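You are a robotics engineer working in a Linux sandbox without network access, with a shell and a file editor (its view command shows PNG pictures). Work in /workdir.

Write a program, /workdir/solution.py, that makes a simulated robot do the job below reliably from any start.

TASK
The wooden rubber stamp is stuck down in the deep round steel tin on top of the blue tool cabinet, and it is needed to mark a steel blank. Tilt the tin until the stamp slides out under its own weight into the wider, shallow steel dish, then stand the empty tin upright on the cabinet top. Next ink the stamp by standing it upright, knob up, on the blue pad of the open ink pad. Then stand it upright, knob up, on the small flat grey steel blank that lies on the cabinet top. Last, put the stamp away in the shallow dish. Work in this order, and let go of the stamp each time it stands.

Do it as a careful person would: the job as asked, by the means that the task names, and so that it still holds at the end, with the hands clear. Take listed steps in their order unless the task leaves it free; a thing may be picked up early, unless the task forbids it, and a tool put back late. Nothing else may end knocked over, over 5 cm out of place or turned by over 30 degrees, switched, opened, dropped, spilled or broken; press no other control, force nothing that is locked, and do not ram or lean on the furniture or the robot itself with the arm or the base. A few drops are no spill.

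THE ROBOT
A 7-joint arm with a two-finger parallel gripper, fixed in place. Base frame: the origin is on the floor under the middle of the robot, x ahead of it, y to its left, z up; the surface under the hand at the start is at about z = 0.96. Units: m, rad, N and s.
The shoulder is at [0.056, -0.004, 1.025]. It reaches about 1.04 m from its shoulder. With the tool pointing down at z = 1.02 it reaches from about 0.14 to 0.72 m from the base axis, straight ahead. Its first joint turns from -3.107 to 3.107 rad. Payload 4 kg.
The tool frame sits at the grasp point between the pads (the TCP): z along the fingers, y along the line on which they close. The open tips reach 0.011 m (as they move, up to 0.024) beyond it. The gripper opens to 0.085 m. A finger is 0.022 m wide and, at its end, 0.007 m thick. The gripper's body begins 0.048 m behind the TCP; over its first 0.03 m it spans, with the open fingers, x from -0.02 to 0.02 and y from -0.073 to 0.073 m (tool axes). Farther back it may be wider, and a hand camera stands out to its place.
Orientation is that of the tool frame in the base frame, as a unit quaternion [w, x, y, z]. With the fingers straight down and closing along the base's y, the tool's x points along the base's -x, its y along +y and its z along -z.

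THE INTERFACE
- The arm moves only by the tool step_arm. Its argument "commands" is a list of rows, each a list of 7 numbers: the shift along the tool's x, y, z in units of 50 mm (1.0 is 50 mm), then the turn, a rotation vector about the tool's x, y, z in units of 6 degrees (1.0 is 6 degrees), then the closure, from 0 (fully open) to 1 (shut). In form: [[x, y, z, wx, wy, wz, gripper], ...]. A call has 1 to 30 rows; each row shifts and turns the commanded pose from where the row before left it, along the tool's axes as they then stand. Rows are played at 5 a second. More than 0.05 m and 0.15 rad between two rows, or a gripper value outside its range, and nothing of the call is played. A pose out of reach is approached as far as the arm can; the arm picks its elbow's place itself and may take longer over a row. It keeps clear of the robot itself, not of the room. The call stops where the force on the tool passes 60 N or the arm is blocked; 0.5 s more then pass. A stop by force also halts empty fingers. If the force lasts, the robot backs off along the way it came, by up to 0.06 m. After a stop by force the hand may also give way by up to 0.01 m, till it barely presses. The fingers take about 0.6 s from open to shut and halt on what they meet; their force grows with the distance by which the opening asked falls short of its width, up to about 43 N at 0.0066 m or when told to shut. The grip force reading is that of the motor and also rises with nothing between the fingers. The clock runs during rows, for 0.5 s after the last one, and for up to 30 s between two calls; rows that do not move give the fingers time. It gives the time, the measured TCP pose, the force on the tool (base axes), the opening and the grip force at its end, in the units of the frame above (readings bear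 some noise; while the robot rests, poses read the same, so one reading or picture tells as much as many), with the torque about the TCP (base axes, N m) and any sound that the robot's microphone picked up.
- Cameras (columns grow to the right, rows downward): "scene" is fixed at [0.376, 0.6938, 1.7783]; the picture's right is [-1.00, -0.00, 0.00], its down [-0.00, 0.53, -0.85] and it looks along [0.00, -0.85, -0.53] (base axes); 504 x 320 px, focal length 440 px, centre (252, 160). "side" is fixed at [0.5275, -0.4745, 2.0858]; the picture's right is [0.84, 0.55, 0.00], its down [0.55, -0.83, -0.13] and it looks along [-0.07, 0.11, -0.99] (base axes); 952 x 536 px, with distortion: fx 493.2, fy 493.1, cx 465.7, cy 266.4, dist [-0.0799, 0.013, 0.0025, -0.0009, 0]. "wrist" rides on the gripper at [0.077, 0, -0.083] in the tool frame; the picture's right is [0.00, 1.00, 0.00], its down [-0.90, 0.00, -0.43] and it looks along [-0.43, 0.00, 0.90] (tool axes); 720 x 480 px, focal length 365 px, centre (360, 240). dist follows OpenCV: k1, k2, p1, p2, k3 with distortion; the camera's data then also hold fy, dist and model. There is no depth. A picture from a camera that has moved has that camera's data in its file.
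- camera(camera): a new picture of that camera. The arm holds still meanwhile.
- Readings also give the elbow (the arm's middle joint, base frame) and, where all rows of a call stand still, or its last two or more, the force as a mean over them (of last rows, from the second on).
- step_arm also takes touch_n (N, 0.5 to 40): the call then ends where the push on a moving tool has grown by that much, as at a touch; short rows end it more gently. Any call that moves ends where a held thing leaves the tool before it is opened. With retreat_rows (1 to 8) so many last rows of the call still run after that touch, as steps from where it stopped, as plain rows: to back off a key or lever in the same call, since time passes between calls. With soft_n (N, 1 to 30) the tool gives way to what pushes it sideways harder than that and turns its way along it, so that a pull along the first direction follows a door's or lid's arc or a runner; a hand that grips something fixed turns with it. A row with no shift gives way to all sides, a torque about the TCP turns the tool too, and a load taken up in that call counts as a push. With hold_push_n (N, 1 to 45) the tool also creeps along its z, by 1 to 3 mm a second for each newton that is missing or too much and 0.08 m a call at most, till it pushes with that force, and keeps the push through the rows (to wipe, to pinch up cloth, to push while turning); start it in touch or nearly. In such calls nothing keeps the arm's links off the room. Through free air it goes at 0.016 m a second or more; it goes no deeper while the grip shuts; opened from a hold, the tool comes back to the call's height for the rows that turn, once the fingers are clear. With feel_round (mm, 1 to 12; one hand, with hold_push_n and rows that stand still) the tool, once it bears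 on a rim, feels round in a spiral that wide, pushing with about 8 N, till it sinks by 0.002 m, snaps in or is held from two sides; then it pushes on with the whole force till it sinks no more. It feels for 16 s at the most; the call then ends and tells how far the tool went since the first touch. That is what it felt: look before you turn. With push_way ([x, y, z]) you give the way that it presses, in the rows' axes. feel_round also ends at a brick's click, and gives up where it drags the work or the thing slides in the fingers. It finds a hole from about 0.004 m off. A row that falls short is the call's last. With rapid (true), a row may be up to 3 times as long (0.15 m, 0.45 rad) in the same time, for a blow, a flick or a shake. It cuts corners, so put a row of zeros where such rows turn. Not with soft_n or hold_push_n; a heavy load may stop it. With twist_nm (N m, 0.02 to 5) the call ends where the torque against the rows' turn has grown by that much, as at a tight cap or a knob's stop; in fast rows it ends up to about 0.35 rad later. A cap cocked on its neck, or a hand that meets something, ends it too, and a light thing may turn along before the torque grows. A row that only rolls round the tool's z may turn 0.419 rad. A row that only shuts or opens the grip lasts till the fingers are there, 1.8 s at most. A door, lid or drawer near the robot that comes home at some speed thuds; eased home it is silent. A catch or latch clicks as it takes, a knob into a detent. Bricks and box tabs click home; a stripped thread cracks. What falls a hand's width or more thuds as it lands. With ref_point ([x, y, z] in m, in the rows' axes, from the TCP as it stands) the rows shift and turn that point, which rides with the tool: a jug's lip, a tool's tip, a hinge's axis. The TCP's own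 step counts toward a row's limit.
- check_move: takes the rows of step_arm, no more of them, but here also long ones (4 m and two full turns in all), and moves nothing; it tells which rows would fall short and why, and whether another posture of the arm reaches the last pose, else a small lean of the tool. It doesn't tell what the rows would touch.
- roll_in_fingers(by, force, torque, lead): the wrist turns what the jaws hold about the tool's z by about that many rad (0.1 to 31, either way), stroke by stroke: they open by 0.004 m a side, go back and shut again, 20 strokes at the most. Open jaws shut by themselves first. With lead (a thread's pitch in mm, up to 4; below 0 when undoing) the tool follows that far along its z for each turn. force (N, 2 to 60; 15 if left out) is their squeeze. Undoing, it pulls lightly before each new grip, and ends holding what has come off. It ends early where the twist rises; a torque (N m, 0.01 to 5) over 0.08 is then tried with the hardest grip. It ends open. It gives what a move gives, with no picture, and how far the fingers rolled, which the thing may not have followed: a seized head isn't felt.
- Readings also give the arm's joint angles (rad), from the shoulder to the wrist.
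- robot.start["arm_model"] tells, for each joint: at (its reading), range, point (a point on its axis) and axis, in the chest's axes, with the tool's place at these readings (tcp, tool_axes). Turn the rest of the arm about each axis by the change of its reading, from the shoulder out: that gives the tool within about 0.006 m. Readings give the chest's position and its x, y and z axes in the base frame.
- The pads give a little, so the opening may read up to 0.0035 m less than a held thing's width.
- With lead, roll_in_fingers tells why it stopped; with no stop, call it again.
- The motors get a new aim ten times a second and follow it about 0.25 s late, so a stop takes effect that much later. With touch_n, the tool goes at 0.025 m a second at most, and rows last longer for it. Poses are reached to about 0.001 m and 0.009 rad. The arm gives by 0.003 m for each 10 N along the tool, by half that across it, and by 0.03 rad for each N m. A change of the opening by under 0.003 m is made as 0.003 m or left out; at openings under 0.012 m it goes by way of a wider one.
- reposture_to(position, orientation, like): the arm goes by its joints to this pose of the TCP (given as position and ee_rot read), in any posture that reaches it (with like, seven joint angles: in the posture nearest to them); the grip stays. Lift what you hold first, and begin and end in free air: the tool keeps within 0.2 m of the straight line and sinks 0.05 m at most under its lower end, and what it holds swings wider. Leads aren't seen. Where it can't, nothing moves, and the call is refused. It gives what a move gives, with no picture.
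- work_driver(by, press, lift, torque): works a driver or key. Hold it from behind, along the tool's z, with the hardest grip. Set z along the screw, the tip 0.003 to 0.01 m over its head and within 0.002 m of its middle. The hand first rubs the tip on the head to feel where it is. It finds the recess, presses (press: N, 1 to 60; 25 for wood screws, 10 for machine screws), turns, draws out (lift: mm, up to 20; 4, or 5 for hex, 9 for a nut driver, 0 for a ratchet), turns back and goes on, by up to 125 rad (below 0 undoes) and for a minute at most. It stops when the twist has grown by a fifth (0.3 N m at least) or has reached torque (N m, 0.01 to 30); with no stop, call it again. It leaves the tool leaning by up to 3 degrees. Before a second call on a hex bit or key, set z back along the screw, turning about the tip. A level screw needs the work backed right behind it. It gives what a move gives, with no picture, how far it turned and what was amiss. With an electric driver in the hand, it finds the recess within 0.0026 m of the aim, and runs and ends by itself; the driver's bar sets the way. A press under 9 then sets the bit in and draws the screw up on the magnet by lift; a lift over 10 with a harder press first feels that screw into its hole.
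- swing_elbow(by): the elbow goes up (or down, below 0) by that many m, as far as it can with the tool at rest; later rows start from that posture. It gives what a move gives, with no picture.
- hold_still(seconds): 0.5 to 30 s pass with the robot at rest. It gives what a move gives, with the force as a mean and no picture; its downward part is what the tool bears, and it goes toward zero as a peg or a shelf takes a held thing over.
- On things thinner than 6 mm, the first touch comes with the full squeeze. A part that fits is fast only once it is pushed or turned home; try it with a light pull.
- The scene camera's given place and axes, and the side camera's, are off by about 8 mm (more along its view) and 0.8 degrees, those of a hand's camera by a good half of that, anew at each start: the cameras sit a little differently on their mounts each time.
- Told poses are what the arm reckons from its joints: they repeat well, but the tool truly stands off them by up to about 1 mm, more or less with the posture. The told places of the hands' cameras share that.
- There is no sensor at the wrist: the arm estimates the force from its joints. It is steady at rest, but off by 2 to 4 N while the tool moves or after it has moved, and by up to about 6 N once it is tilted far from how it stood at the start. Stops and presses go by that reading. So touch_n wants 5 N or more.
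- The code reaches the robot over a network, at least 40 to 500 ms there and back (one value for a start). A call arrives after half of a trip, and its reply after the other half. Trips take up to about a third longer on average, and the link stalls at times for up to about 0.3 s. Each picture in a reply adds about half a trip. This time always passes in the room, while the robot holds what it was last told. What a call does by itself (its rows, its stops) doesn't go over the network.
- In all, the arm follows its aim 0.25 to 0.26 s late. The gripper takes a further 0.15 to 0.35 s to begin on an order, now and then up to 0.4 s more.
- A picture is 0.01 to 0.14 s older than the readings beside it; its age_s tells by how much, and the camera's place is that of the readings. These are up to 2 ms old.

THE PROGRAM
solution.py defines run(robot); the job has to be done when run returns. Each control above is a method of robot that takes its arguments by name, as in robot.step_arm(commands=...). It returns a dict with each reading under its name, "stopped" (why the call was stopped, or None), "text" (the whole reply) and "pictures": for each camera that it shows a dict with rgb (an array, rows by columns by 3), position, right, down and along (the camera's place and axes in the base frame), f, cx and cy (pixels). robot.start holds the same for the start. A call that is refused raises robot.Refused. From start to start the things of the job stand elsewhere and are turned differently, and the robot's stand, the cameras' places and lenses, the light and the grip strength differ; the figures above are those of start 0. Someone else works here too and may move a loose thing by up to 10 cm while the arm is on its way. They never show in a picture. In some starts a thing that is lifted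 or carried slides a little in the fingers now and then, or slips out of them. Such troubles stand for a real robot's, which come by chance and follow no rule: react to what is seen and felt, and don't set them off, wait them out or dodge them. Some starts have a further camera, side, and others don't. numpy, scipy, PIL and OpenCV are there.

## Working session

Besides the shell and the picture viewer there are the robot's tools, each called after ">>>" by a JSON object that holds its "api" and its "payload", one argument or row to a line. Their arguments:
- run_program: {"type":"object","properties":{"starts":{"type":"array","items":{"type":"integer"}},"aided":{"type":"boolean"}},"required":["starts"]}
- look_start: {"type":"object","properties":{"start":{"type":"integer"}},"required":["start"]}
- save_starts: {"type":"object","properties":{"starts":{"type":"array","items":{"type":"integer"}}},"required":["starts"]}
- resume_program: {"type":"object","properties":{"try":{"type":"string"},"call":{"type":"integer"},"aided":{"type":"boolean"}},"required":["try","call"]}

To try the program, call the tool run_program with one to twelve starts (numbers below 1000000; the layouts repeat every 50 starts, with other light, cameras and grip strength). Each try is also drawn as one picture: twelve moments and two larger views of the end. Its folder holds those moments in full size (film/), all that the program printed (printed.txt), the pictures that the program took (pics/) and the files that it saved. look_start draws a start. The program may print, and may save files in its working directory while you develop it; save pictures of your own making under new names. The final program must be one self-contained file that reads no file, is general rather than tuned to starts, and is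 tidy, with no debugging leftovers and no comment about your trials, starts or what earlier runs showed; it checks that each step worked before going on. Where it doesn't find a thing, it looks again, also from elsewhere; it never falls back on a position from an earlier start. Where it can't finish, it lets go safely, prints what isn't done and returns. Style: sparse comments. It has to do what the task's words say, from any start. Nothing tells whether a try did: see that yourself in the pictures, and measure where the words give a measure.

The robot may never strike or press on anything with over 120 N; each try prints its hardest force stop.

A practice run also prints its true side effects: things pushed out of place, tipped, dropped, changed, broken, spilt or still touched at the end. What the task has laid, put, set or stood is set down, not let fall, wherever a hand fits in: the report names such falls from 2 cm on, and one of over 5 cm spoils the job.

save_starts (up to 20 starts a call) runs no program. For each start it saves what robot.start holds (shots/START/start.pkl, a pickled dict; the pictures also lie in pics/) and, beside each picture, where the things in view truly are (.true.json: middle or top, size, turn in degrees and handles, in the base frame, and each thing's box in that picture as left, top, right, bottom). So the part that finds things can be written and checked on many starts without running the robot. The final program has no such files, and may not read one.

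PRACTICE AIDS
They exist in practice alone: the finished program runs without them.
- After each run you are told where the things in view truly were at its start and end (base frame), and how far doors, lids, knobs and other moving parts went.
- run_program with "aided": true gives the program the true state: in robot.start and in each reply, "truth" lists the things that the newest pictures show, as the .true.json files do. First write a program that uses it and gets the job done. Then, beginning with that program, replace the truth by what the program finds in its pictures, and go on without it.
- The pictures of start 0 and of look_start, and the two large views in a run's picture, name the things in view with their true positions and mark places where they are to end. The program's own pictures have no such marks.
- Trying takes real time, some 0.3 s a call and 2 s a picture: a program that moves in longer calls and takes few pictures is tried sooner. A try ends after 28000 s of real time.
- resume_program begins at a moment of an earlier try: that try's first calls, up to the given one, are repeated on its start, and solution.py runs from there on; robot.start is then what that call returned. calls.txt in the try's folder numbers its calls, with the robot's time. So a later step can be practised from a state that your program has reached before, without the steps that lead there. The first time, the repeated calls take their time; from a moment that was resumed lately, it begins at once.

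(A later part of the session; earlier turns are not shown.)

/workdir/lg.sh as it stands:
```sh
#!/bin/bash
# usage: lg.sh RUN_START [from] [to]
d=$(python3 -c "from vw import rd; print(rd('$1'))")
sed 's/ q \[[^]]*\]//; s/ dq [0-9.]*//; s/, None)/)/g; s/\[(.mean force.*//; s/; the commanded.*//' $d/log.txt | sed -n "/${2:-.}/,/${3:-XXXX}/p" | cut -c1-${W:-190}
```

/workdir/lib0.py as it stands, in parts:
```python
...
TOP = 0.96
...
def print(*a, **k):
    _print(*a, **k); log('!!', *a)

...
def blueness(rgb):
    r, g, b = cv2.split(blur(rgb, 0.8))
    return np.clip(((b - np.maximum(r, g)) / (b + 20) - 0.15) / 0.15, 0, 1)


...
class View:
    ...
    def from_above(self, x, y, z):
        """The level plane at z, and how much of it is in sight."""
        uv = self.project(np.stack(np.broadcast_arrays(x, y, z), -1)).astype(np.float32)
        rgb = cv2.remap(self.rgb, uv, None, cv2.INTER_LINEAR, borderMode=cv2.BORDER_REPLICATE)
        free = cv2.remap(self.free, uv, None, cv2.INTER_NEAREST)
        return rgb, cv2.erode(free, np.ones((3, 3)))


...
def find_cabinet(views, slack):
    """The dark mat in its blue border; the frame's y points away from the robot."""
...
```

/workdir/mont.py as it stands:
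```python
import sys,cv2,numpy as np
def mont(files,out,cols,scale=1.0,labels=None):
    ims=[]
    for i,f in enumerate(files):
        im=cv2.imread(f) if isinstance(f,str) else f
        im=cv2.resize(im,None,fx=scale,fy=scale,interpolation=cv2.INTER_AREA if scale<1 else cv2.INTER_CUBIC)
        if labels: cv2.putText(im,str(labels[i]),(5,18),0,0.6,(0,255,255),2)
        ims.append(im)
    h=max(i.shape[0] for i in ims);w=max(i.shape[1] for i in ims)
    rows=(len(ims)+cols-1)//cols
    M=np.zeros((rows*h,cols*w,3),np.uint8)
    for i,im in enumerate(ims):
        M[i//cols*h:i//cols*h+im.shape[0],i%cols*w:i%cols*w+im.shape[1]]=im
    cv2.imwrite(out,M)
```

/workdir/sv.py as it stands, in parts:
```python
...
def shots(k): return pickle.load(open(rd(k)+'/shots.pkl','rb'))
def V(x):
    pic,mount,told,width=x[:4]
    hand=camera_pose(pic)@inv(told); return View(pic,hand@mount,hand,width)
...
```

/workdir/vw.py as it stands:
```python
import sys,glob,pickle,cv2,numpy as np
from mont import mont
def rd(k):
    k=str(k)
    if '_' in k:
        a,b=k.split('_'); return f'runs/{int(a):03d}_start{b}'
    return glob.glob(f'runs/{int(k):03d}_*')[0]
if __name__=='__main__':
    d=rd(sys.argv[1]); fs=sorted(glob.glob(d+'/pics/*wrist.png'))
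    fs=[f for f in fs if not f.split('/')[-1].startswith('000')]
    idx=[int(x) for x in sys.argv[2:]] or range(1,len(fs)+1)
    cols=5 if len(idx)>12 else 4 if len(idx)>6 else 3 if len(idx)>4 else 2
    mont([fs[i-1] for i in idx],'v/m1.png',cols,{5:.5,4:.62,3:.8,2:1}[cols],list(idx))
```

View /workdir/runs/014_start26/film.png

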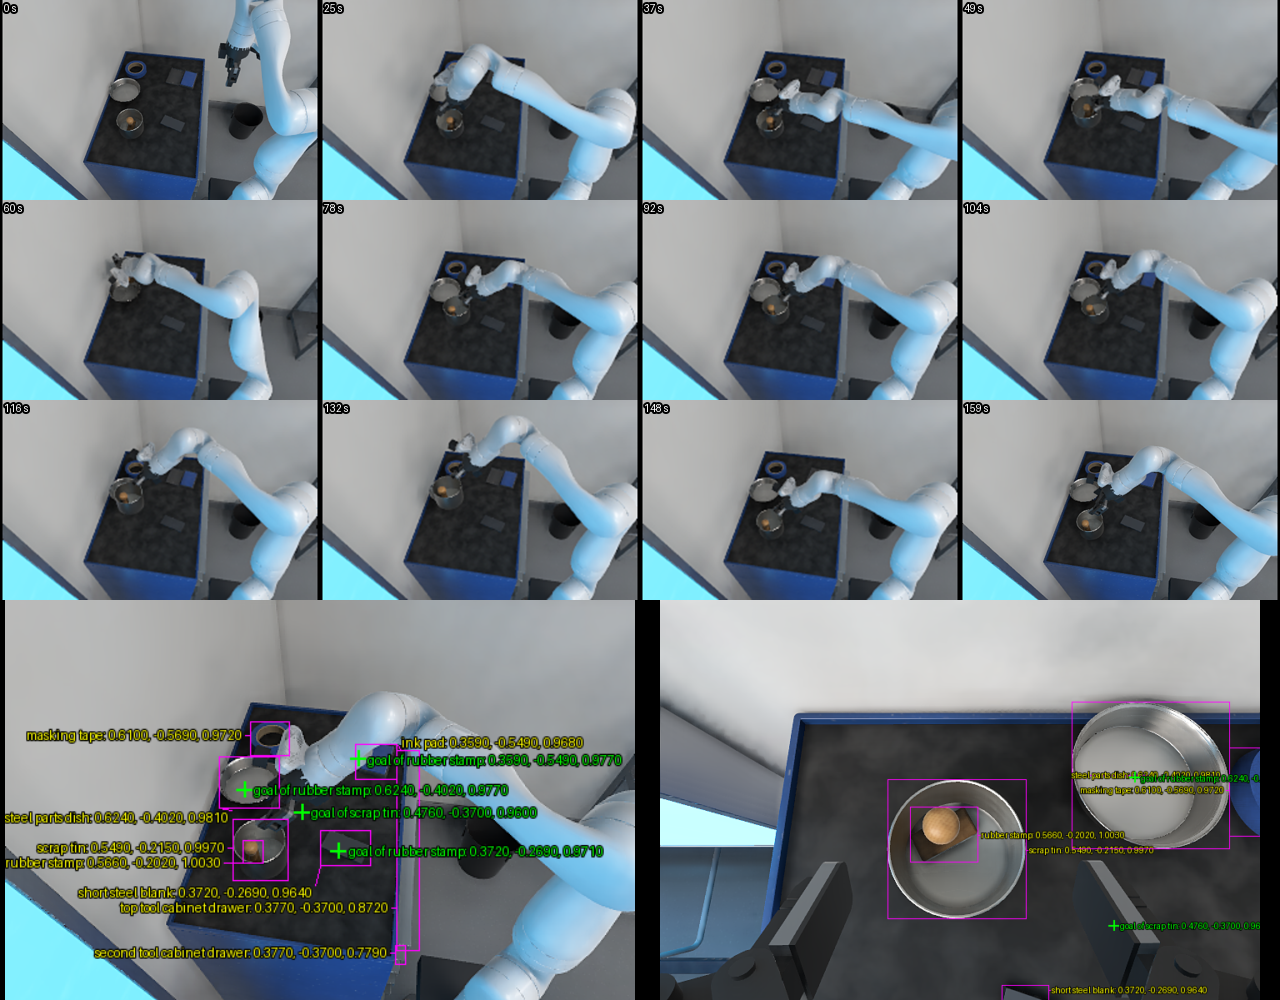

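```bash
cd /workdir && cat tp.py; cat sv.py; cat t20.py; cat ed.py; ./lg.sh 14_26 "STEP pour" "no way"; ./lg.sh 14_49 "STEP pour" "STEP stand"
```

```text
import sys
import lib0
from lib0 import *
from tab import truth
NM={'tape':'masking tape','pad':'ink pad','dish':'steel parts dish','tin':'scrap tin','blank':'short steel blank'}
L=[]
lib0.log=lambda *a:L.append(a)
def last():
    a=L[-1]; return f"[{a[2]}/{a[4]} c{a[6]:.2f} k{a[8]:.1f}]"
def world(n):
    s=pickle.load(open(f'shots/{n}/start.pkl','rb')); a=Arm(type('R',(),{'start':s})); Tr=truth(n)
    c=Tr['tool cabinet top']; cab=standing(*c['top'][:2],c['yaw']*DEG)
    room=Room(a.kin,cab)
    for k,v in NM.items():
        if v in Tr:
            t=Tr[v]; T=standing(*t['centre'][:2],t['yaw']*DEG)
            if k=='pad': T=T@shift(0,-0.036,0)
            room.things[k]=T
    view=View(s['pictures']['wrist'],None,a.T)
    return a,room,view
def go(a,path):
    a.q=a.kin.follow(a.q,list(path))[-1]; a.T=a.kin.chain(a.q)[0]
def untw(a,room):
    if a.T[2,3]<TOP+.19: go(a,[a.kin.drawn_in(raised(a.T,TOP+.19-a.T[2,3]),0)])
    q=plan_posture(room,a.q,hand_balls(OPEN),LOOKING_DOWN)
    if q is None: print('NOPOSTURE'); return
    a.q=q; a.T=a.kin.chain(q)[0]
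def sim(n):
    t0=time.time()
    a,room,view=world(n); out=f'{n}:'
    def look(p,r,d):
        way=plan_look(room,a,hand_balls(OPEN),view,LOOKING_DOWN,p,r,d); 
        if way is None: return ' LOOKFAIL'
        go(a,way); return ''
    untw(a,room)
    out+=look(room.cabinet[:3,3],0.24,0.48)
    out+=look(room.things['tin'][:3,3]+[0,0,.075],0.1,0.25)
    p=plan_pinch(room,a); out+=' pinch'+last()
    if p is None: return out+' FAIL'
    way,grasp=p; go(a,[*way,grasp,raised(grasp,.03)]); tin=room.things.pop('tin'); held=inv(grasp)@tin
    p=plan_pour(room,a,held,STEEPEST); out+=' pour'+last()
    if p is None: return out+' FAIL'
    way,path=p; go(a,[*way,*path]); end=path[-1]@held; pd=bearing(end[:3,2])
    lip=[apply(P@held,ring(TIN_R,TIN_H))[:,2].min()-TOP for P in path[[-6,-1]]]
    out+=f' lip{lip[0]*1000:.0f},{lip[1]*1000:.0f} dir{wrap(pd-bearing(room.things["dish"][:3,3]))/DEG:.0f}'
    go(a,raised(path[::-1],.03))
    p=plan_set_down(room,a,'tin',held,PINCH_OPENING,*tin_goals(room,tin[:3,3])); out+=' set'+last()
    if p is None: return out+' FAIL'
    go(a,[*p[0],p[1],raised(p[1],.06)]); room.things['tin']=p[1]@held; out+=' d%.0f'%(1000*norm((p[1]@held-tin)[:3,3]))
    d=room.things['dish'][:3,3]; rng=np.random.default_rng(n)
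    off=rng.uniform(0.0,0.018); pd+=rng.normal()*.6
    room.things['stamp']=resting(d[0]+off*np.cos(pd),d[1]+off*np.sin(pd),pd,TOP+DISH_FLOOR)[1]
    a.width=KNOB_OPENING
    for name in ('pad','blank','dish'):
        for k in range(4):
            S=room.things['stamp']
            if abs(a.q[2])>.8: untw(a,room)
            out+=look(apply(S,[[0,0,.035]])[0],0.08,0.22)
            aims=[standing_goals(room,name),spare_goals(room,S,True),spare_goals(room,S,False)]
            for j,(h,goals) in enumerate([(KNOB,g) for g in aims]+[(NECK,aims[2])]):
                p=plan_pick(room,a,h,*goals)
                if p: break
            out+=f' | {name[0]}{j}'+last()
            if p is None: return out+' FAIL'
            way,grasp=p; go(a,[*way,grasp,raised(grasp,.04)]); held=inv(grasp)@room.things.pop('stamp')
            for kind,goals in enumerate([standing_goals(room,name),spare_goals(room,S,True),spare_goals(room,S,False)]):
                p=plan_set_down(room,a,'stamp',held,KNOB_OPENING,*goals)
                if p: break
            if p is None: return out+' SETFAIL'
            put=p[1]; goal=put@held
            out+=f' {180-tilt(grasp)/DEG:.0f}>{180-tilt(put)/DEG:.0f}'+('' if kind==0 else f' VIA{kind}{room.under(along(goal,.035))}')
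            go(a,[*p[0],p[1],raised(p[1],.06)]); room.things['stamp']=goal
            if kind==0: break
    return out+f' q3={a.q[2]:.2f} {time.time()-t0:.0f}s'
if __name__=='__main__':
    from multiprocessing import Pool
    ns=[int(x) for x in sys.argv[1:]] or range(50)
    with Pool(2) as P:
        for o in P.imap(sim,ns): print(o,flush=True)
import lib0
from lib0 import *
from mont import mont
from vw import rd
def shots(k): return pickle.load(open(rd(k)+'/shots.pkl','rb'))
def V(x):
    pic,mount,told,width=x[:4]
    hand=camera_pose(pic)@inv(told); return View(pic,hand@mount,hand,width)
def tr(x,name='rubber stamp'):
    return next((t for t in x[6] or [] if t['name']==name),None)
def draw(view,T=None,pts=None,mask=True,im=None,col=(0,255,0)):
    if im is None: im=view.rgb[...,::-1].astype(np.uint8).copy()
    if mask: cv2.drawContours(im,cv2.findContours((view.free>0).astype(np.uint8),cv2.RETR_LIST,cv2.CHAIN_APPROX_NONE)[0],-1,(255,0,255),1)
    if T is not None:
      for part in (STAMP_PARTS if pts is None else [pts]):
        uv=view.project(apply(T,part))
        if pts is None: cv2.polylines(im,[cv2.convexHull((uv*16).astype(np.int32))],True,col,1,cv2.LINE_AA,4)
        else:
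            for p in uv: cv2.circle(im,(int(p[0]),int(p[1])),1,col,-1)
    return im
def ev(s): return cv2.cvtColor(((s.evidence+1)*127).astype(np.uint8),cv2.COLOR_GRAY2BGR)
from sv import *
import sys
for k in sys.argv[1:]:
    S=shots(k); print('==',k)
    D=None
    for i,x in enumerate(S):
        d=tr(x,'steel parts dish')
        if d: D=np.array(d['centre'])
        t=tr(x); tin=tr(x,'scrap tin')
        if x[4]=='tin' and t and D is not None:
            hand=V(x).hand; T=hand@x[5]
            if tilt(T)>1.0:
                u=T[:2,2]/norm(T[:2,2]); v=np.array([-u[1],u[0]])
                rim=apply(T,ring(TIN_R,TIN_H)); lip=rim[rim[:,2].argmin()]
            elif 'u' not in dir(): continue
            f=lambda p:[int(round(1000*a)) for a in ((np.array(p[:2])-D[:2])@u,(np.array(p[:2])-D[:2])@v,p[2]-TOP)]
            print(i+1,'tin tilt',round(tilt(T)/DEG),tin and tin['tilt'],'lip',f(lip),'centre',f(t['centre']),'knob',f(t['handles'][0]),'tilt',t['tilt'])
    del u
def sub(f,a,b):
    f='src/'+f+'.py'; s=open(f).read(); assert s.count(a)==1,(f,a,s.count(a)); open(f,'w').write(s.replace(a,b))
def between(f,a,b,new):
    f='src/'+f+'.py'; s=open(f).read(); assert s.count(a)==1,(f,a,s.count(a)); i=s.index(a); j=s.index(b,i+len(a)) if b else len(s); open(f,'w').write(s[:i]+new+s[j:])
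STEP pour the stamp into the dish 10.6
  choose plan_look 400 tried 1 comfort 0.493 cost 0.059
  move 15 t 25.2 at [0.525, -0.203, 1.17] miss 1.1 0.011 F [0.8, 1.4, -1.9] w 0.085
picture 3 ('p tin', [0.55, -0.219, 0.997], -90.0, 0) ('stamp', [0.55, -0.219, 1.003], -90.0, 0, [[0.55, -0.219, 1.025]])
  find dish [0.62, -0.398] 0.0 0.867
  find tin [0.551, -0.219] 0.0 0.98
  find blank [0.373, -0.266] 163.0 0.652
  find tin [0.551, -0.219] 0.0 0.98
  choose plan_pinch 6 tried 7 comfort 0.0 cost 0.389
  choose plan_posture 76 tried 1 comfort 1.061 cost 0.02
  reposture [-0.791, 0.105, -0.0, 1.311, 0.11, 1.309, -0.262] [-0.759, 0.106, 0.04, 1.311, 0.105, 1.311, -0.257] 31.2
  choose plan_pinch 6 tried 4 comfort 0.159 cost 0.394
  move 15 t 37.2 at [0.522, -0.262, 1.108] miss 0.8 0.002 F [0.9, 3.8, -2.2] w 0.085
  grip 0.03 0.03 0.2 [1.0, 3.9, -2.1] 
picture 4 ('p tin', [0.55, -0.219, 0.997], -90.0, 0) ('stamp', [0.55, -0.219, 1.003], -90.0, 0, [[0.55, -0.219, 1.025]])
  find tin [0.55, -0.219] 0.0 0.993
  move 2 t 40.1 at [0.522, -0.263, 1.067] miss 0.8 0.004 F [2.0, 3.8, -3.0] w 0.03
  move 5 t 42.0 at [0.521, -0.262, 1.038] miss 0.8 0.006 F [0.5, 3.0, -2.6] w 0.03
  grip 0.0 0.007 43.0 [0.7, 2.5, -2.8] 
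  move 4 t 45.7 at [0.521, -0.264, 1.067] miss 1.0 0.0 F [1.6, 0.9, -4.1] w 0.007
picture 5 ('p tin', [0.553, -0.219, 1.028], -93.0, 1) ('stamp', [0.551, -0.219, 1.033], -92.0, 1, [[0.551, -0.219, 1.055]])
  tin fit [2.491, 1.14, 0.634] [-0.975, -1.161, 2.114] 0.968 centre [0.554, -0.22, 1.029] 1.469
  choose plan_look 214 tried 1 comfort 0.266 cost 0.7
  move 6 t 49.1 at [0.52, -0.258, 1.137] miss 1.2 0.005 F [2.0, 2.7, -4.3] w 0.007
picture 6 ('p tin', [0.551, -0.216, 1.097], -91.0, 1) ('stamp', [0.548, -0.216, 1.102], -90.0, 1, [[0.548, -0.216, 1.124]])
  find tape [0.608, -0.566] 0.0 0.95
  find dish [0.623, -0.401] 0.0 0.945
  find dish [0.623, -0.401] 0.0 0.945
  choose plan_pour 7 tried 3 comfort 0.185 cost 0.256
  move 19 t 55.0 at [0.592, -0.503, 1.123] miss 1.3 0.004 F [1.4, 1.5, -4.5] w 0.006
  move 19 t 59.5 at [0.645, -0.445, 1.117] miss 1.0 0.005 F [1.6, 2.5, -3.5] w 0.006
picture 7 ('p tin', [0.618, -0.474, 1.063], -9.0, 76) ('stamp', [0.62, -0.46, 1.034], -2.0, 88, [[0.621, -0.438, 1.035]])
  tin fit [-2.646, 0.385, 0.134] [0.271, 6.701, -1.02] 0.939 centre [0.618, -0.474, 1.065] 76.286
  find dish [0.625, -0.403] 0.0 0.954
!! the tin has shifted in the fingers
picture 8 ('p tin', [0.619, -0.474, 1.062], -9.0, 76) ('stamp', [0.62, -0.46, 1.034], -2.0, 88, [[0.621, -0.438, 1.035]])
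  tin fit [-0.23, 0.236, -0.104] [0.265, 0.571, 0.041] 0.946 centre [0.618, -0.474, 1.065] 75.72
  choose plan_look 250 tried 1 comfort 0.421 cost 0.665
  move 15 t 64.6 at [0.504, -0.292, 1.156] miss 0.6 0.008 F [1.6, 3.3, -4.0] w 0.006
picture 9 ('p tin', [0.522, -0.243, 1.113], -79.0, 2) ('stamp', [0.542, -0.228, 1.118], -54.0, 2, [[0.543, -0.228, 1.14]])
  find tape [0.608, -0.566] 0.0 0.935
  find dish [0.621, -0.401] 0.0 0.943
  find dish [0.621, -0.401] 0.0 0.943
  choose plan_pour 7 tried 8 comfort 0.0 cost 0.282
  move 4 t 70.0 at [0.504, -0.292, 1.209] miss 0.4 0.009 F [2.9, 1.9, -4.3] w 0.006
  choose plan_posture 26 tried 1 comfort 1.127 cost 0.023
  reposture [-1.122, -0.08, -0.0, 1.711, -0.551, 0.882, 0.841] [-1.15, -0.079, -0.021, 1.71, -0.557, 0.885, 0.848] 71.8
  choose plan_pour 7 tried 8 comfort 0.0 cost 0.282
!! there is no way to pour
STEP pour the stamp into the dish 10.4
  choose plan_look 399 tried 1 comfort 0.54 cost 0.067
  move 15 t 24.1 at [0.536, -0.181, 1.176] miss 2.4 0.005 F [0.0, 0.6, -0.2] w 0.085
picture 3 ('p tin', [0.55, -0.205, 0.997], -90.0, 0) ('stamp', [0.55, -0.205, 1.003], -90.0, 0, [[0.55, -0.205, 1.025]])
  find pad [0.405, -0.454] 174.0 1.0
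  find dish [0.628, -0.361] 0.0 0.705
  find tin [0.55, -0.206] 0.0 0.981
  find blank [0.369, -0.245] 16.0 0.837
  find tin [0.55, -0.206] 0.0 0.981
  choose plan_pinch 7 tried 3 comfort 0.209 cost 0.575
  move 12 t 31.6 at [0.511, -0.241, 1.109] miss 1.2 0.005 F [1.2, -0.4, -0.9] w 0.085
  grip 0.03 0.03 0.2 [1.1, -0.3, -0.9] 
picture 4 ('p tin', [0.55, -0.205, 0.997], -90.0, 0) ('stamp', [0.55, -0.205, 1.003], -90.0, 0, [[0.55, -0.205, 1.025]])
  find tin [0.55, -0.206] 0.0 0.993
  move 2 t 34.5 at [0.512, -0.242, 1.067] miss 0.9 0.005 F [0.3, -0.4, 1.8] w 0.03
  move 5 t 36.4 at [0.511, -0.241, 1.039] miss 1.2 0.006 F [3.3, 0.2, 0.5] w 0.03
  grip 0.0 0.006 22.9 [2.7, -0.4, 0.7] 
  move 4 t 39.3 at [0.511, -0.241, 1.068] miss 0.4 0.002 F [2.5, 0.8, -0.5] w 0.006
picture 5 ('p tin', [0.552, -0.209, 1.028], -94.0, 0) ('stamp', [0.549, -0.208, 1.033], -92.0, 0, [[0.549, -0.208, 1.055]])
  tin fit [4.347, 1.448, 2.297] [-0.364, -2.456, 0.376] 0.965 centre [0.552, -0.209, 1.03] 2.386
  choose plan_look 214 tried 1 comfort 0.434 cost 0.731
  move 8 t 42.2 at [0.566, -0.195, 1.141] miss 0.9 0.004 F [-1.1, -1.8, -2.6] w 0.006
picture 6 ('p tin', [0.607, -0.165, 1.101], -94.0, 3) ('stamp', [0.605, -0.163, 1.106], -91.0, 3, [[0.604, -0.163, 1.128]])
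  find tape [0.61, -0.554] 0.0 0.953
  find pad [0.406, -0.454] 172.0 0.417
  find dish [0.63, -0.364] 0.0 0.94
  find dish [0.63, -0.364] 0.0 0.94
  choose plan_pour 5 tried 3 comfort 0.263 cost 0.522
  move 21 t 50.5 at [0.584, -0.464, 1.117] miss 1.3 0.009 F [-0.1, 0.8, -1.8] w 0.006
  move 21 t 55.4 at [0.644, -0.405, 1.116] miss 1.2 0.006 F [1.6, -1.3, -1.1] w 0.006
picture 7 ('p tin', [0.615, -0.432, 1.064], -8.0, 77) ('stamp', [0.617, -0.418, 1.036], -6.0, 91, [[0.619, -0.396, 1.036]])
  tin fit [-2.149, -0.509, -2.376] [0.195, 3.347, -0.478] 0.943 centre [0.614, -0.431, 1.066] 78.099
  find dish [0.632, -0.362] 0.0 0.97
!! the tin has shifted in the fingers
picture 8 ('p tin', [0.615, -0.432, 1.064], -8.0, 77) ('stamp', [0.617, -0.418, 1.036], -6.0, 91, [[0.619, -0.396, 1.035]])
  tin fit [-1.405, 1.201, -2.035] [-0.356, 1.648, 0.914] 0.948 centre [0.614, -0.431, 1.067] 76.668
  choose plan_look 247 tried 1 comfort 0.242 cost 0.762
  move 17 t 61.1 at [0.536, -0.224, 1.155] miss 1.7 0.007 F [0.5, -0.3, -1.8] w 0.006
picture 9 ('p tin', [0.564, -0.182, 1.114], -79.0, 2) ('stamp', [0.585, -0.174, 1.119], -70.0, 2, [[0.586, -0.174, 1.141]])
  find tape [0.609, -0.553] 0.0 0.943
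  find pad [0.406, -0.455] 177.0 0.651
  find dish [0.629, -0.363] 0.0 0.936
  find dish [0.629, -0.363] 0.0 0.936
  choose plan_pour 6 tried 3 comfort 0.184 cost 0.438
  move 19 t 69.1 at [0.593, -0.46, 1.118] miss 0.6 0.008 F [-0.4, -0.4, -1.9] w 0.006
  move 19 t 73.6 at [0.644, -0.401, 1.116] miss 0.9 0.007 F [-0.3, -0.3, -1.3] w 0.006
picture 10 ('p tin', [0.618, -0.431, 1.064], -8.0, 79) ('stamp', [0.623, -0.418, 1.035], -7.0, 92, [[0.626, -0.396, 1.034]])
  tin fit [0.128, 0.018, 0.449] [0.253, 0.584, 0.275] 0.951 centre [0.617, -0.43, 1.066] 79.041
  find dish [0.63, -0.364] 0.0 0.973
  move 27 t 80.2 at [0.654, -0.366, 1.082] miss 1.3 0.008 F [0.9, -0.9, -1.5] w 0.006
picture 11 ('p tin', [0.634, -0.425, 1.065], 10.0, 123) ('stamp', [0.624, -0.348, 0.99], 45.0, 89, [[0.609, -0.333, 0.99]])
  move 5 t 83.8 at [0.656, -0.39, 1.113] miss 0.5 0.005 F [0.7, 0.1, -4.7] w 0.006
picture 12 ('p tin', [0.635, -0.449, 1.096], 10.0, 122) ('stamp', [0.624, -0.348, 0.99], 45.0, 89, [[0.609, -0.333, 0.99]])
  move 23 t 89.7 at [0.588, -0.462, 1.156] miss 1.0 0.003 F [0.7, 0.3, 1.3] w 0.005
  choose plan_look 252 tried 1 comfort 0.257 cost 0.692
  move 15 t 93.5 at [0.537, -0.221, 1.158] miss 1.8 0.003 F [1.0, -1.7, -0.1] w 0.005
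picture 13 ('p tin', [0.569, -0.18, 1.116], -80.0, 2) ('stamp', [0.624, -0.348, 0.99], 45.0, 89, [[0.609, -0.333, 0.99]])
  find tape [0.609, -0.553] 0.0 0.943
  find pad [0.406, -0.454] 176.0 0.684
  find dish [0.629, -0.362] 0.0 0.945
  find dish [0.629, -0.362] 0.0 0.945
  stamp fit [0.624, -0.347, 0.991] [0.608, -0.332, 0.993] tilt 86 yaw -134 xz -0.018 q 0.952 [3754, 4235, 3880]
  stamp fit [0.624, -0.347, 0.991] [0.608, -0.332, 0.993] tilt 85 yaw -135 xz -0.01 q 0.951 [4309, 4173, 4177, 3981, 3968, 3827]
STEP stand the tin on the cabinet 93.5
```

```bash
cd /workdir && ./lg.sh 14_42 "STEP find" "STEP pour"; ./lg.sh 14_21 "STEP find" "STEP pour"; ./lg.sh 14_48 "STEP find" "STEP pour"
```

```text
STEP find the things 0.0
  choose plan_posture 69 tried 1 comfort 1.683 cost 0.079
  reposture [-0.404, 0.19, -0.0, 1.353, 0.655, 1.337, -1.237] [-0.394, 0.188, 0.019, 1.353, 0.648, 1.332, -1.23] 5.7
  choose plan_look 400 tried 1 comfort 0.451 cost 0.304
  move 10 t 8.6 at [0.425, -0.2, 1.234] miss 0.4 0.009 F [-1.1, -0.8, -0.6] w 0.085
picture 1 ('p tin', [0.6, -0.143, 0.997], -90.0, 0) ('stamp', [0.6, -0.143, 1.003], -90.0, 0, [[0.6, -0.143, 1.025]])
  choose plan_look 400 tried 1 comfort 0.388 cost 0.388
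  move 17 t 13.6 at [0.427, -0.5, 1.232] miss 2.7 0.01 F [-1.4, -0.2, -0.8] w 0.085
picture 2 ('p tin', [0.6, -0.143, 0.997], -90.0, 0) ('stamp', [0.6, -0.143, 1.003], -90.0, 0, [[0.6, -0.143, 1.025]])
calibrated [2.866, -0.035, -6.755, -2.311] 0.453000009059906
mat [nan, nan, nan]
cabinet [0.516, -0.852] -93.6
  find tape [0.409, -0.549] 0.0 0.0
  find tape [0.354, -0.652] 0.0 0.29
  find pad [0.349, -0.558] 45.0 0.0
  find pad [0.577, -0.727] 0.0 0.362
  find dish [0.543, -0.573] 0.0 0.0
  find dish [0.487, -0.616] 0.0 0.298
  find tin [0.679, -1.161] 0.0 0.0
  find tin [0.639, -0.618] 0.0 0.317
  find blank [0.348, -0.534] 162.0 0.096
  find blank [0.714, -0.648] 91.0 0.459
  choose plan_look 396 tried 1 comfort 0.253 cost 0.184
  move 10 t 28.7 at [0.569, -0.49, 1.163] miss 1.2 0.007 F [-0.9, -0.6, -0.1] w 0.085
picture 3 ('p tin', [0.6, -0.143, 0.997], -90.0, 0) ('stamp', [0.6, -0.143, 1.003], -90.0, 0, [[0.6, -0.143, 1.025]])
calibrated [2.874, -0.047, -6.75, -2.62] 0.47200000286102295
mat [nan, nan, nan]
cabinet [0.516, -0.852] -93.6
  find tape [0.697, -0.579] 0.0 0.265
  find pad [0.477, -0.552] 90.0 0.296
  find dish [0.417, -0.61] 0.0 0.276
  find tin [0.661, -0.604] 0.0 0.308
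  find blank [0.411, -0.738] -2.0 0.416
  choose plan_look 400 tried 1 comfort 0.517 cost 0.151
  move 19 t 41.0 at [0.549, -0.146, 1.163] miss 0.7 0.007 F [0.7, -1.5, 0.8] w 0.085
picture 4 ('p tin', [0.6, -0.143, 0.997], -90.0, 0) ('stamp', [0.6, -0.143, 1.003], -90.0, 0, [[0.6, -0.143, 1.025]])
calibrated [2.883, -0.041, -6.758, -2.633] 0.4819999933242798
mat [nan, nan, nan]
cabinet [0.516, -0.852] -93.6
  find tape [0.679, -1.161] 0.0 0.0
  find pad [0.679, -1.161] 178.0 0.0
  find dish [0.679, -1.161] 0.0 0.0
  find tin [0.679, -1.161] 0.0 0.0
  find blank [0.687, -1.171] 178.0 0.0
  choose plan_look 400 tried 1 comfort 0.54 cost 0.088
  move 17 t 53.0 at [0.386, -0.48, 1.162] miss 2.0 0.009 F [-0.9, -1.3, -0.8] w 0.085
picture 5 ('p tin', [0.6, -0.143, 0.997], -90.0, 0) ('stamp', [0.6, -0.143, 1.003], -90.0, 0, [[0.6, -0.143, 1.025]])
calibrated [2.877, -0.045, -6.753, -2.623] 0.47600001096725464
mat [nan, nan, nan]
cabinet [0.516, -0.852] -93.6
  find tape [0.357, -0.649] 0.0 0.295
  find pad [0.43, -0.549] 90.0 0.316
  find dish [0.472, -0.61] 0.0 0.239
  find tin [0.382, -0.612] 0.0 0.299
  find blank [0.333, -0.648] 89.0 0.463
  choose plan_look 400 tried 5 comfort 0.232 cost 0.135
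  move 22 t 66.5 at [0.516, -0.466, 1.46] miss 1.5 0.01 F [-2.0, -4.6, 0.7] w 0.085
  move 21 t 71.7 at [0.348, -0.184, 1.162] miss 1.5 0.012 F [1.5, -1.2, 2.7] w 0.085
picture 6 ('p tin', [0.6, -0.143, 0.997], -90.0, 0) ('stamp', [0.6, -0.143, 1.003], -90.0, 0, [[0.6, -0.143, 1.025]])
calibrated [2.883, -0.041, -6.758, -2.629] 0.4779999852180481
mat [nan, nan, nan]
cabinet [0.516, -0.852] -93.6
  find tape [0.679, -1.161] 0.0 0.0
  find pad [0.679, -1.161] 178.0 0.0
  find dish [0.679, -1.161] 0.0 0.0
  find tin [0.679, -1.161] 0.0 0.0
  find blank [0.34, -0.534] 120.0 0.002
  choose plan_look 400 tried 6 comfort 0.137 cost 0.485
  move 13 t 82.6 at [0.408, -0.324, 1.305] miss 1.4 0.008 F [-0.9, -1.3, 1.3] w 0.085
picture 7 ('p tin', [0.6, -0.143, 0.997], -90.0, 0) ('stamp', [0.6, -0.143, 1.003], -90.0, 0, [[0.6, -0.143, 1.025]])
calibrated [2.884, -0.041, -6.759, -2.632] 0.48100000619888306
mat [79.7300033569336, 80.28399658203125, 76.37100219726562]
cabinet [0.528, -0.372] -90.0
  find tape [0.663, -0.495] 0.0 0.953
  find pad [0.453, -0.514] 21.0 0.985
  find dish [0.657, -0.306] 0.0 0.959
  find tin [0.601, -0.145] 0.0 0.98
  find blank [0.393, -0.193] 106.0 0.974
STEP pour the stamp into the dish 82.6
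STEP find the things 0.0
  choose plan_posture 78 tried 1 comfort 2.123 cost 0.092
  reposture [-0.235, 0.14, -0.0, 1.415, -0.677, 1.399, 1.337] [-0.202, 0.14, 0.042, 1.412, -0.681, 1.407, 1.34] 5.5
  choose plan_look 393 tried 1 comfort 0.527 cost 0.349
  move 10 t 8.2 at [0.552, 0.195, 1.235] miss 1.7 0.009 F [-0.7, -0.2, 0.9] w 0.085
picture 1 ('p tin', [0.539, 0.309, 0.997], -45.0, 0) ('stamp', [0.539, 0.309, 1.003], -45.0, 0, [[0.539, 0.309, 1.025]])
  choose plan_look 396 tried 1 comfort 0.501 cost 0.407
  move 16 t 12.5 at [0.631, -0.016, 1.234] miss 1.2 0.01 F [-0.4, 0.8, -0.2] w 0.085
picture 2 ('p tin', [0.539, 0.309, 0.997], -45.0, 0) ('stamp', [0.539, 0.309, 1.003], -45.0, 0, [[0.539, 0.309, 1.025]])
calibrated [1.147, 2.173, -7.056, -3.595] 0.4729999899864197
mat [68.19100189208984, 72.6449966430664, 78.60900115966797]
cabinet [0.6, 0.15] -45.6
  find tape [0.832, 0.103] 0.0 0.943
  find tape [0.828, 0.102] 0.0 0.957
  find pad [0.744, -0.023] 107.0 0.294
  find pad [0.724, -0.035] 109.0 0.949
  find dish [0.67, 0.183] 0.0 0.977
  find dish [0.666, 0.175] 0.0 0.815
  find tin [0.541, 0.309] 0.0 0.981
  find tin [0.663, 0.133] 0.0 0.453
  find blank [0.369, 0.259] 93.0 0.719
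  find blank [0.744, 0.268] 135.0 0.568
  choose plan_look 396 tried 1 comfort 0.487 cost 0.225
  move 5 t 33.3 at [0.632, -0.035, 1.256] miss 0.4 0.002 F [0.0, 2.2, -1.0] w 0.085
picture 3 ('p tin', [0.539, 0.309, 0.997], -45.0, 0) ('stamp', [0.539, 0.309, 1.003], -45.0, 0, [[0.539, 0.309, 1.025]])
  find tape [0.827, 0.101] 0.0 0.961
  find pad [0.725, -0.034] 109.0 0.946
  find dish [0.671, 0.178] 0.0 0.53
calibrated [1.123, 2.21, -7.117, -1.813] 0.4560000002384186
mat [67.7959976196289, 72.25, 78.16200256347656]
cabinet [0.606, 0.144] -45.6
  find tape [0.828, 0.102] 0.0 0.961
  find pad [0.724, -0.035] 109.0 0.946
  find dish [0.672, 0.178] 0.0 0.53
  find tin [0.792, -0.023] 0.0 0.38
  find blank [0.75, 0.262] 133.0 0.583
  choose plan_look 389 tried 1 comfort 0.31 cost 0.291
  move 19 t 49.5 at [0.363, 0.218, 1.254] miss 2.5 0.007 F [-1.1, 1.0, 0.5] w 0.085
picture 4 ('p tin', [0.539, 0.309, 0.997], -45.0, 0) ('stamp', [0.539, 0.309, 1.003], -45.0, 0, [[0.539, 0.309, 1.025]])
  find pad [0.727, -0.034] 108.0 0.617
  find dish [0.667, 0.181] 0.0 0.572
  find tin [0.541, 0.307] 0.0 0.98
calibrated [1.129, 2.213, -7.124, -1.762] 0.46000000834465027
mat [68.22699737548828, 72.73799896240234, 78.63500213623047]
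cabinet [0.6, 0.15] -45.6
  find tape [0.517, 0.46] 0.0 0.36
  find pad [0.727, -0.033] 109.0 0.626
  find dish [0.667, 0.181] 0.0 0.568
  find tin [0.541, 0.307] 0.0 0.98
  find blank [0.369, 0.258] 94.0 0.966
STEP pour the stamp into the dish 49.5
STEP find the things 0.0
  choose plan_posture 57 tried 1 comfort 1.622 cost 0.091
  reposture [-1.043, 0.328, -0.0, 1.167, 0.677, 1.465, -1.324] [-0.991, 0.326, 0.089, 1.168, 0.641, 1.449, -1.302] 5.4
  choose plan_look 400 tried 1 comfort 0.519 cost 0.297
  move 9 t 8.0 at [0.261, -0.422, 1.232] miss 0.6 0.004 F [0.1, -1.1, -0.8] w 0.085
picture 1 ('p tin', [0.463, -0.457, 0.997], -135.0, 0) ('stamp', [0.463, -0.457, 1.003], -135.0, 0, [[0.463, -0.457, 1.025]])
  choose plan_look 399 tried 1 comfort 0.52 cost 0.396
  move 9 t 10.7 at [0.211, -0.535, 1.312] miss 0.9 0.008 F [1.5, 0.2, -2.2] w 0.085
picture 2 ('p tin', [0.463, -0.457, 0.997], -135.0, 0) ('stamp', [0.463, -0.457, 1.003], -135.0, 0, [[0.463, -0.457, 1.025]])
calibrated [5.651, 3.035, -9.386, -2.55] 0.46799999475479126
mat [49.65599822998047, 50.96900177001953, 51.56100082397461]
cabinet [0.222, -0.594] -135.0
  find tape [0.257, -0.729] 0.0 0.647
  find tape [0.257, -0.739] 0.0 0.961
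  find pad [0.164, -0.591] 76.0 0.999
  find pad [0.165, -0.591] 76.0 0.976
  find dish [0.299, -0.502] 0.0 0.981
  find dish [0.299, -0.502] 0.0 0.975
  find tin [0.461, -0.459] 0.0 0.495
  find tin [0.335, -0.66] 0.0 0.336
  find blank [0.33, -0.282] 139.0 0.987
  find blank [0.158, -0.918] 46.0 0.472
  choose plan_look 394 tried 1 comfort 0.544 cost 0.226
  move 13 t 31.7 at [0.217, -0.701, 1.132] miss 1.3 0.005 F [0.1, -1.7, -1.7] w 0.085
picture 3 ('p tin', [0.463, -0.457, 0.997], -135.0, 0) ('stamp', [0.463, -0.457, 1.003], -135.0, 0, [[0.463, -0.457, 1.025]])
  find tape [0.256, -0.746] 0.0 0.993
calibrated [5.671, 3.022, -9.395, -2.77] 0.4749999940395355
mat [49.66999816894531, 50.97200012207031, 51.57099914550781]
cabinet [0.222, -0.594] -135.0
  find tape [0.257, -0.745] 0.0 0.993
  find pad [0.176, -0.613] 77.0 0.532
  find dish [0.15, -0.847] 0.0 0.254
  find tin [0.158, -0.844] 0.0 0.294
  find blank [0.158, -0.921] 45.0 0.501
  choose plan_look 400 tried 1 comfort 0.542 cost 0.088
  move 16 t 45.7 at [0.443, -0.462, 1.161] miss 2.4 0.007 F [0.3, 0.4, -2.1] w 0.085
picture 4 ('p tin', [0.463, -0.457, 0.997], -135.0, 0) ('stamp', [0.463, -0.457, 1.003], -135.0, 0, [[0.463, -0.457, 1.025]])
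  find pad [0.165, -0.591] 76.0 0.991
  find dish [0.3, -0.503] 0.0 0.982
calibrated [5.664, 3.015, -9.387, -2.885] 0.47200000286102295
mat [49.6609992980957, 50.970001220703125, 51.558998107910156]
cabinet [0.222, -0.594] -135.0
  find tape [0.12, -0.57] 0.0 0.277
  find pad [0.165, -0.591] 76.0 0.994
  find dish [0.3, -0.502] 0.0 0.982
  find tin [0.461, -0.457] 0.0 0.975
  find blank [0.396, -0.351] 130.0 0.683
STEP pour the stamp into the dish 45.7
```

```bash
cd /workdir && export OMP_NUM_THREADS=1 OPENBLAS_NUM_THREADS=1 && python3 vw.py 14_42 1 2 3 7
```

```text
(no output)
```

View /workdir/v/m1.png

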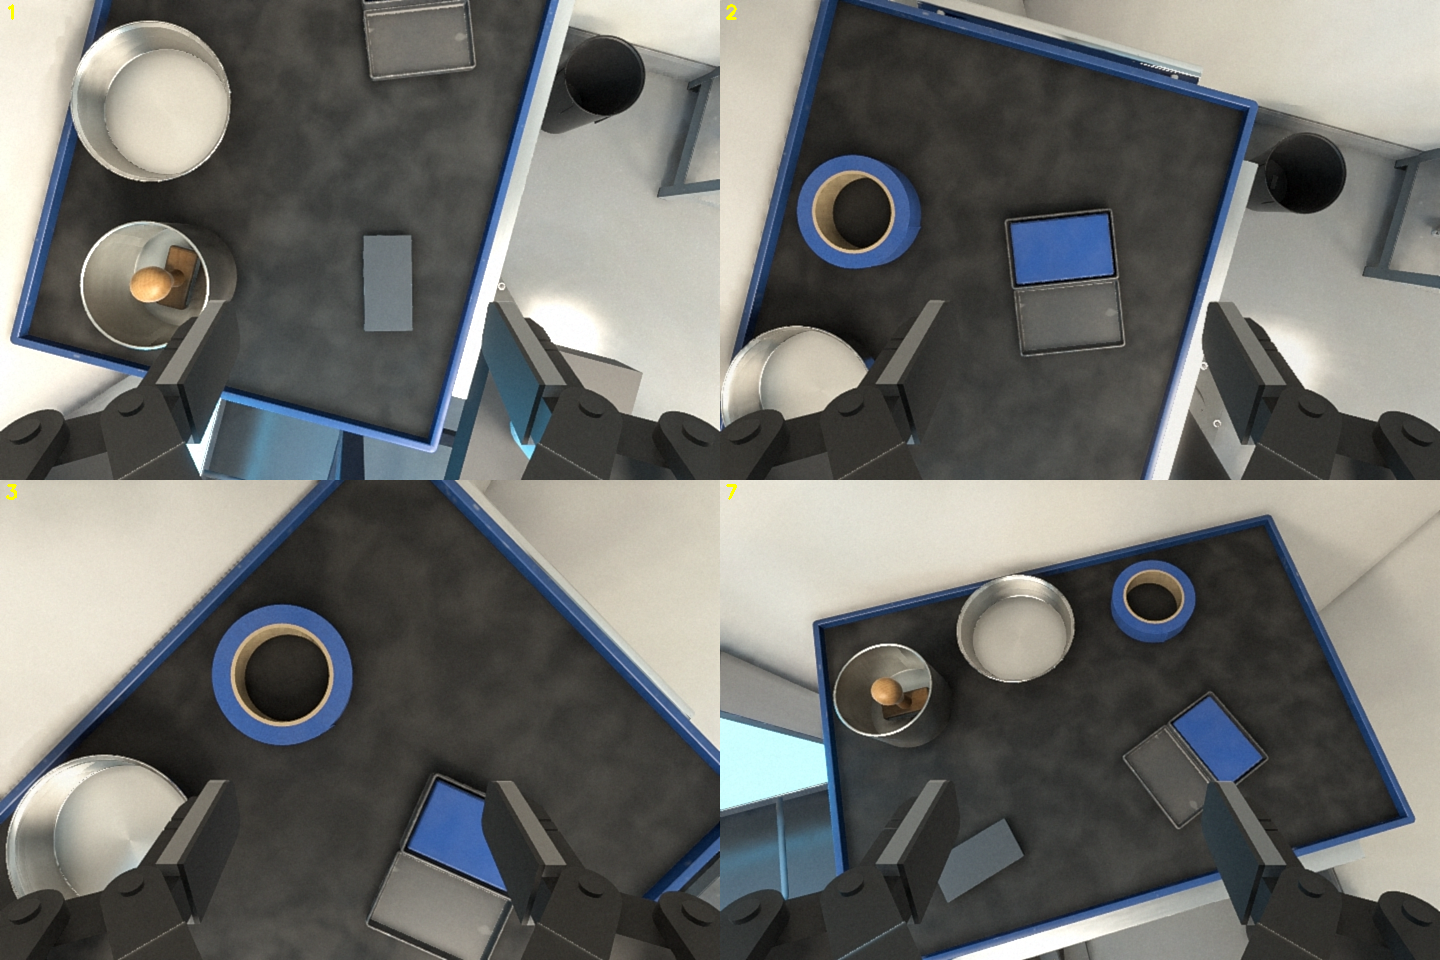

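```bash
cd /workdir && export OMP_NUM_THREADS=1 OPENBLAS_NUM_THREADS=1 && cat > t30.py <<'EOF'
from sv import *
import sys, json
k=sys.argv[1]
S=shots(k)
views=[V(x) for x in S[:2]]
print(find_cabinet(views,2))
cell=0.006
x, y = np.meshgrid(np.arange(-0.6, 1.3, cell), np.arange(-1.2, 1.2, cell))
ims=[]
for v in views:
    rgb,free=v.from_above(x,y,TOP+.008)
    ims.append(np.hstack([rgb[...,::-1]*free[...,None],cv2.cvtColor(blueness(rgb)*free*255,cv2.COLOR_GRAY2BGR)]))
cv2.imwrite('v/m1.png',np.hstack(ims).astype(np.uint8))
EOF
python3 t30.py 14_42; ls runs/014_start42/pics | head -5
```

```text
(array([[-1.8369702e-16,  1.0000000e+00,  0.0000000e+00,  5.2800000e-01],
       [-1.0000000e+00, -1.8369702e-16,  0.0000000e+00, -3.7800000e-01],
       [ 0.0000000e+00,  0.0000000e+00,  1.0000000e+00,  9.6000000e-01],
       [ 0.0000000e+00,  0.0000000e+00,  0.0000000e+00,  1.0000000e+00]]), 1.1485652923583984)
000_scene.json
000_scene.png
000_side.json
000_side.png
000_wrist.json
```

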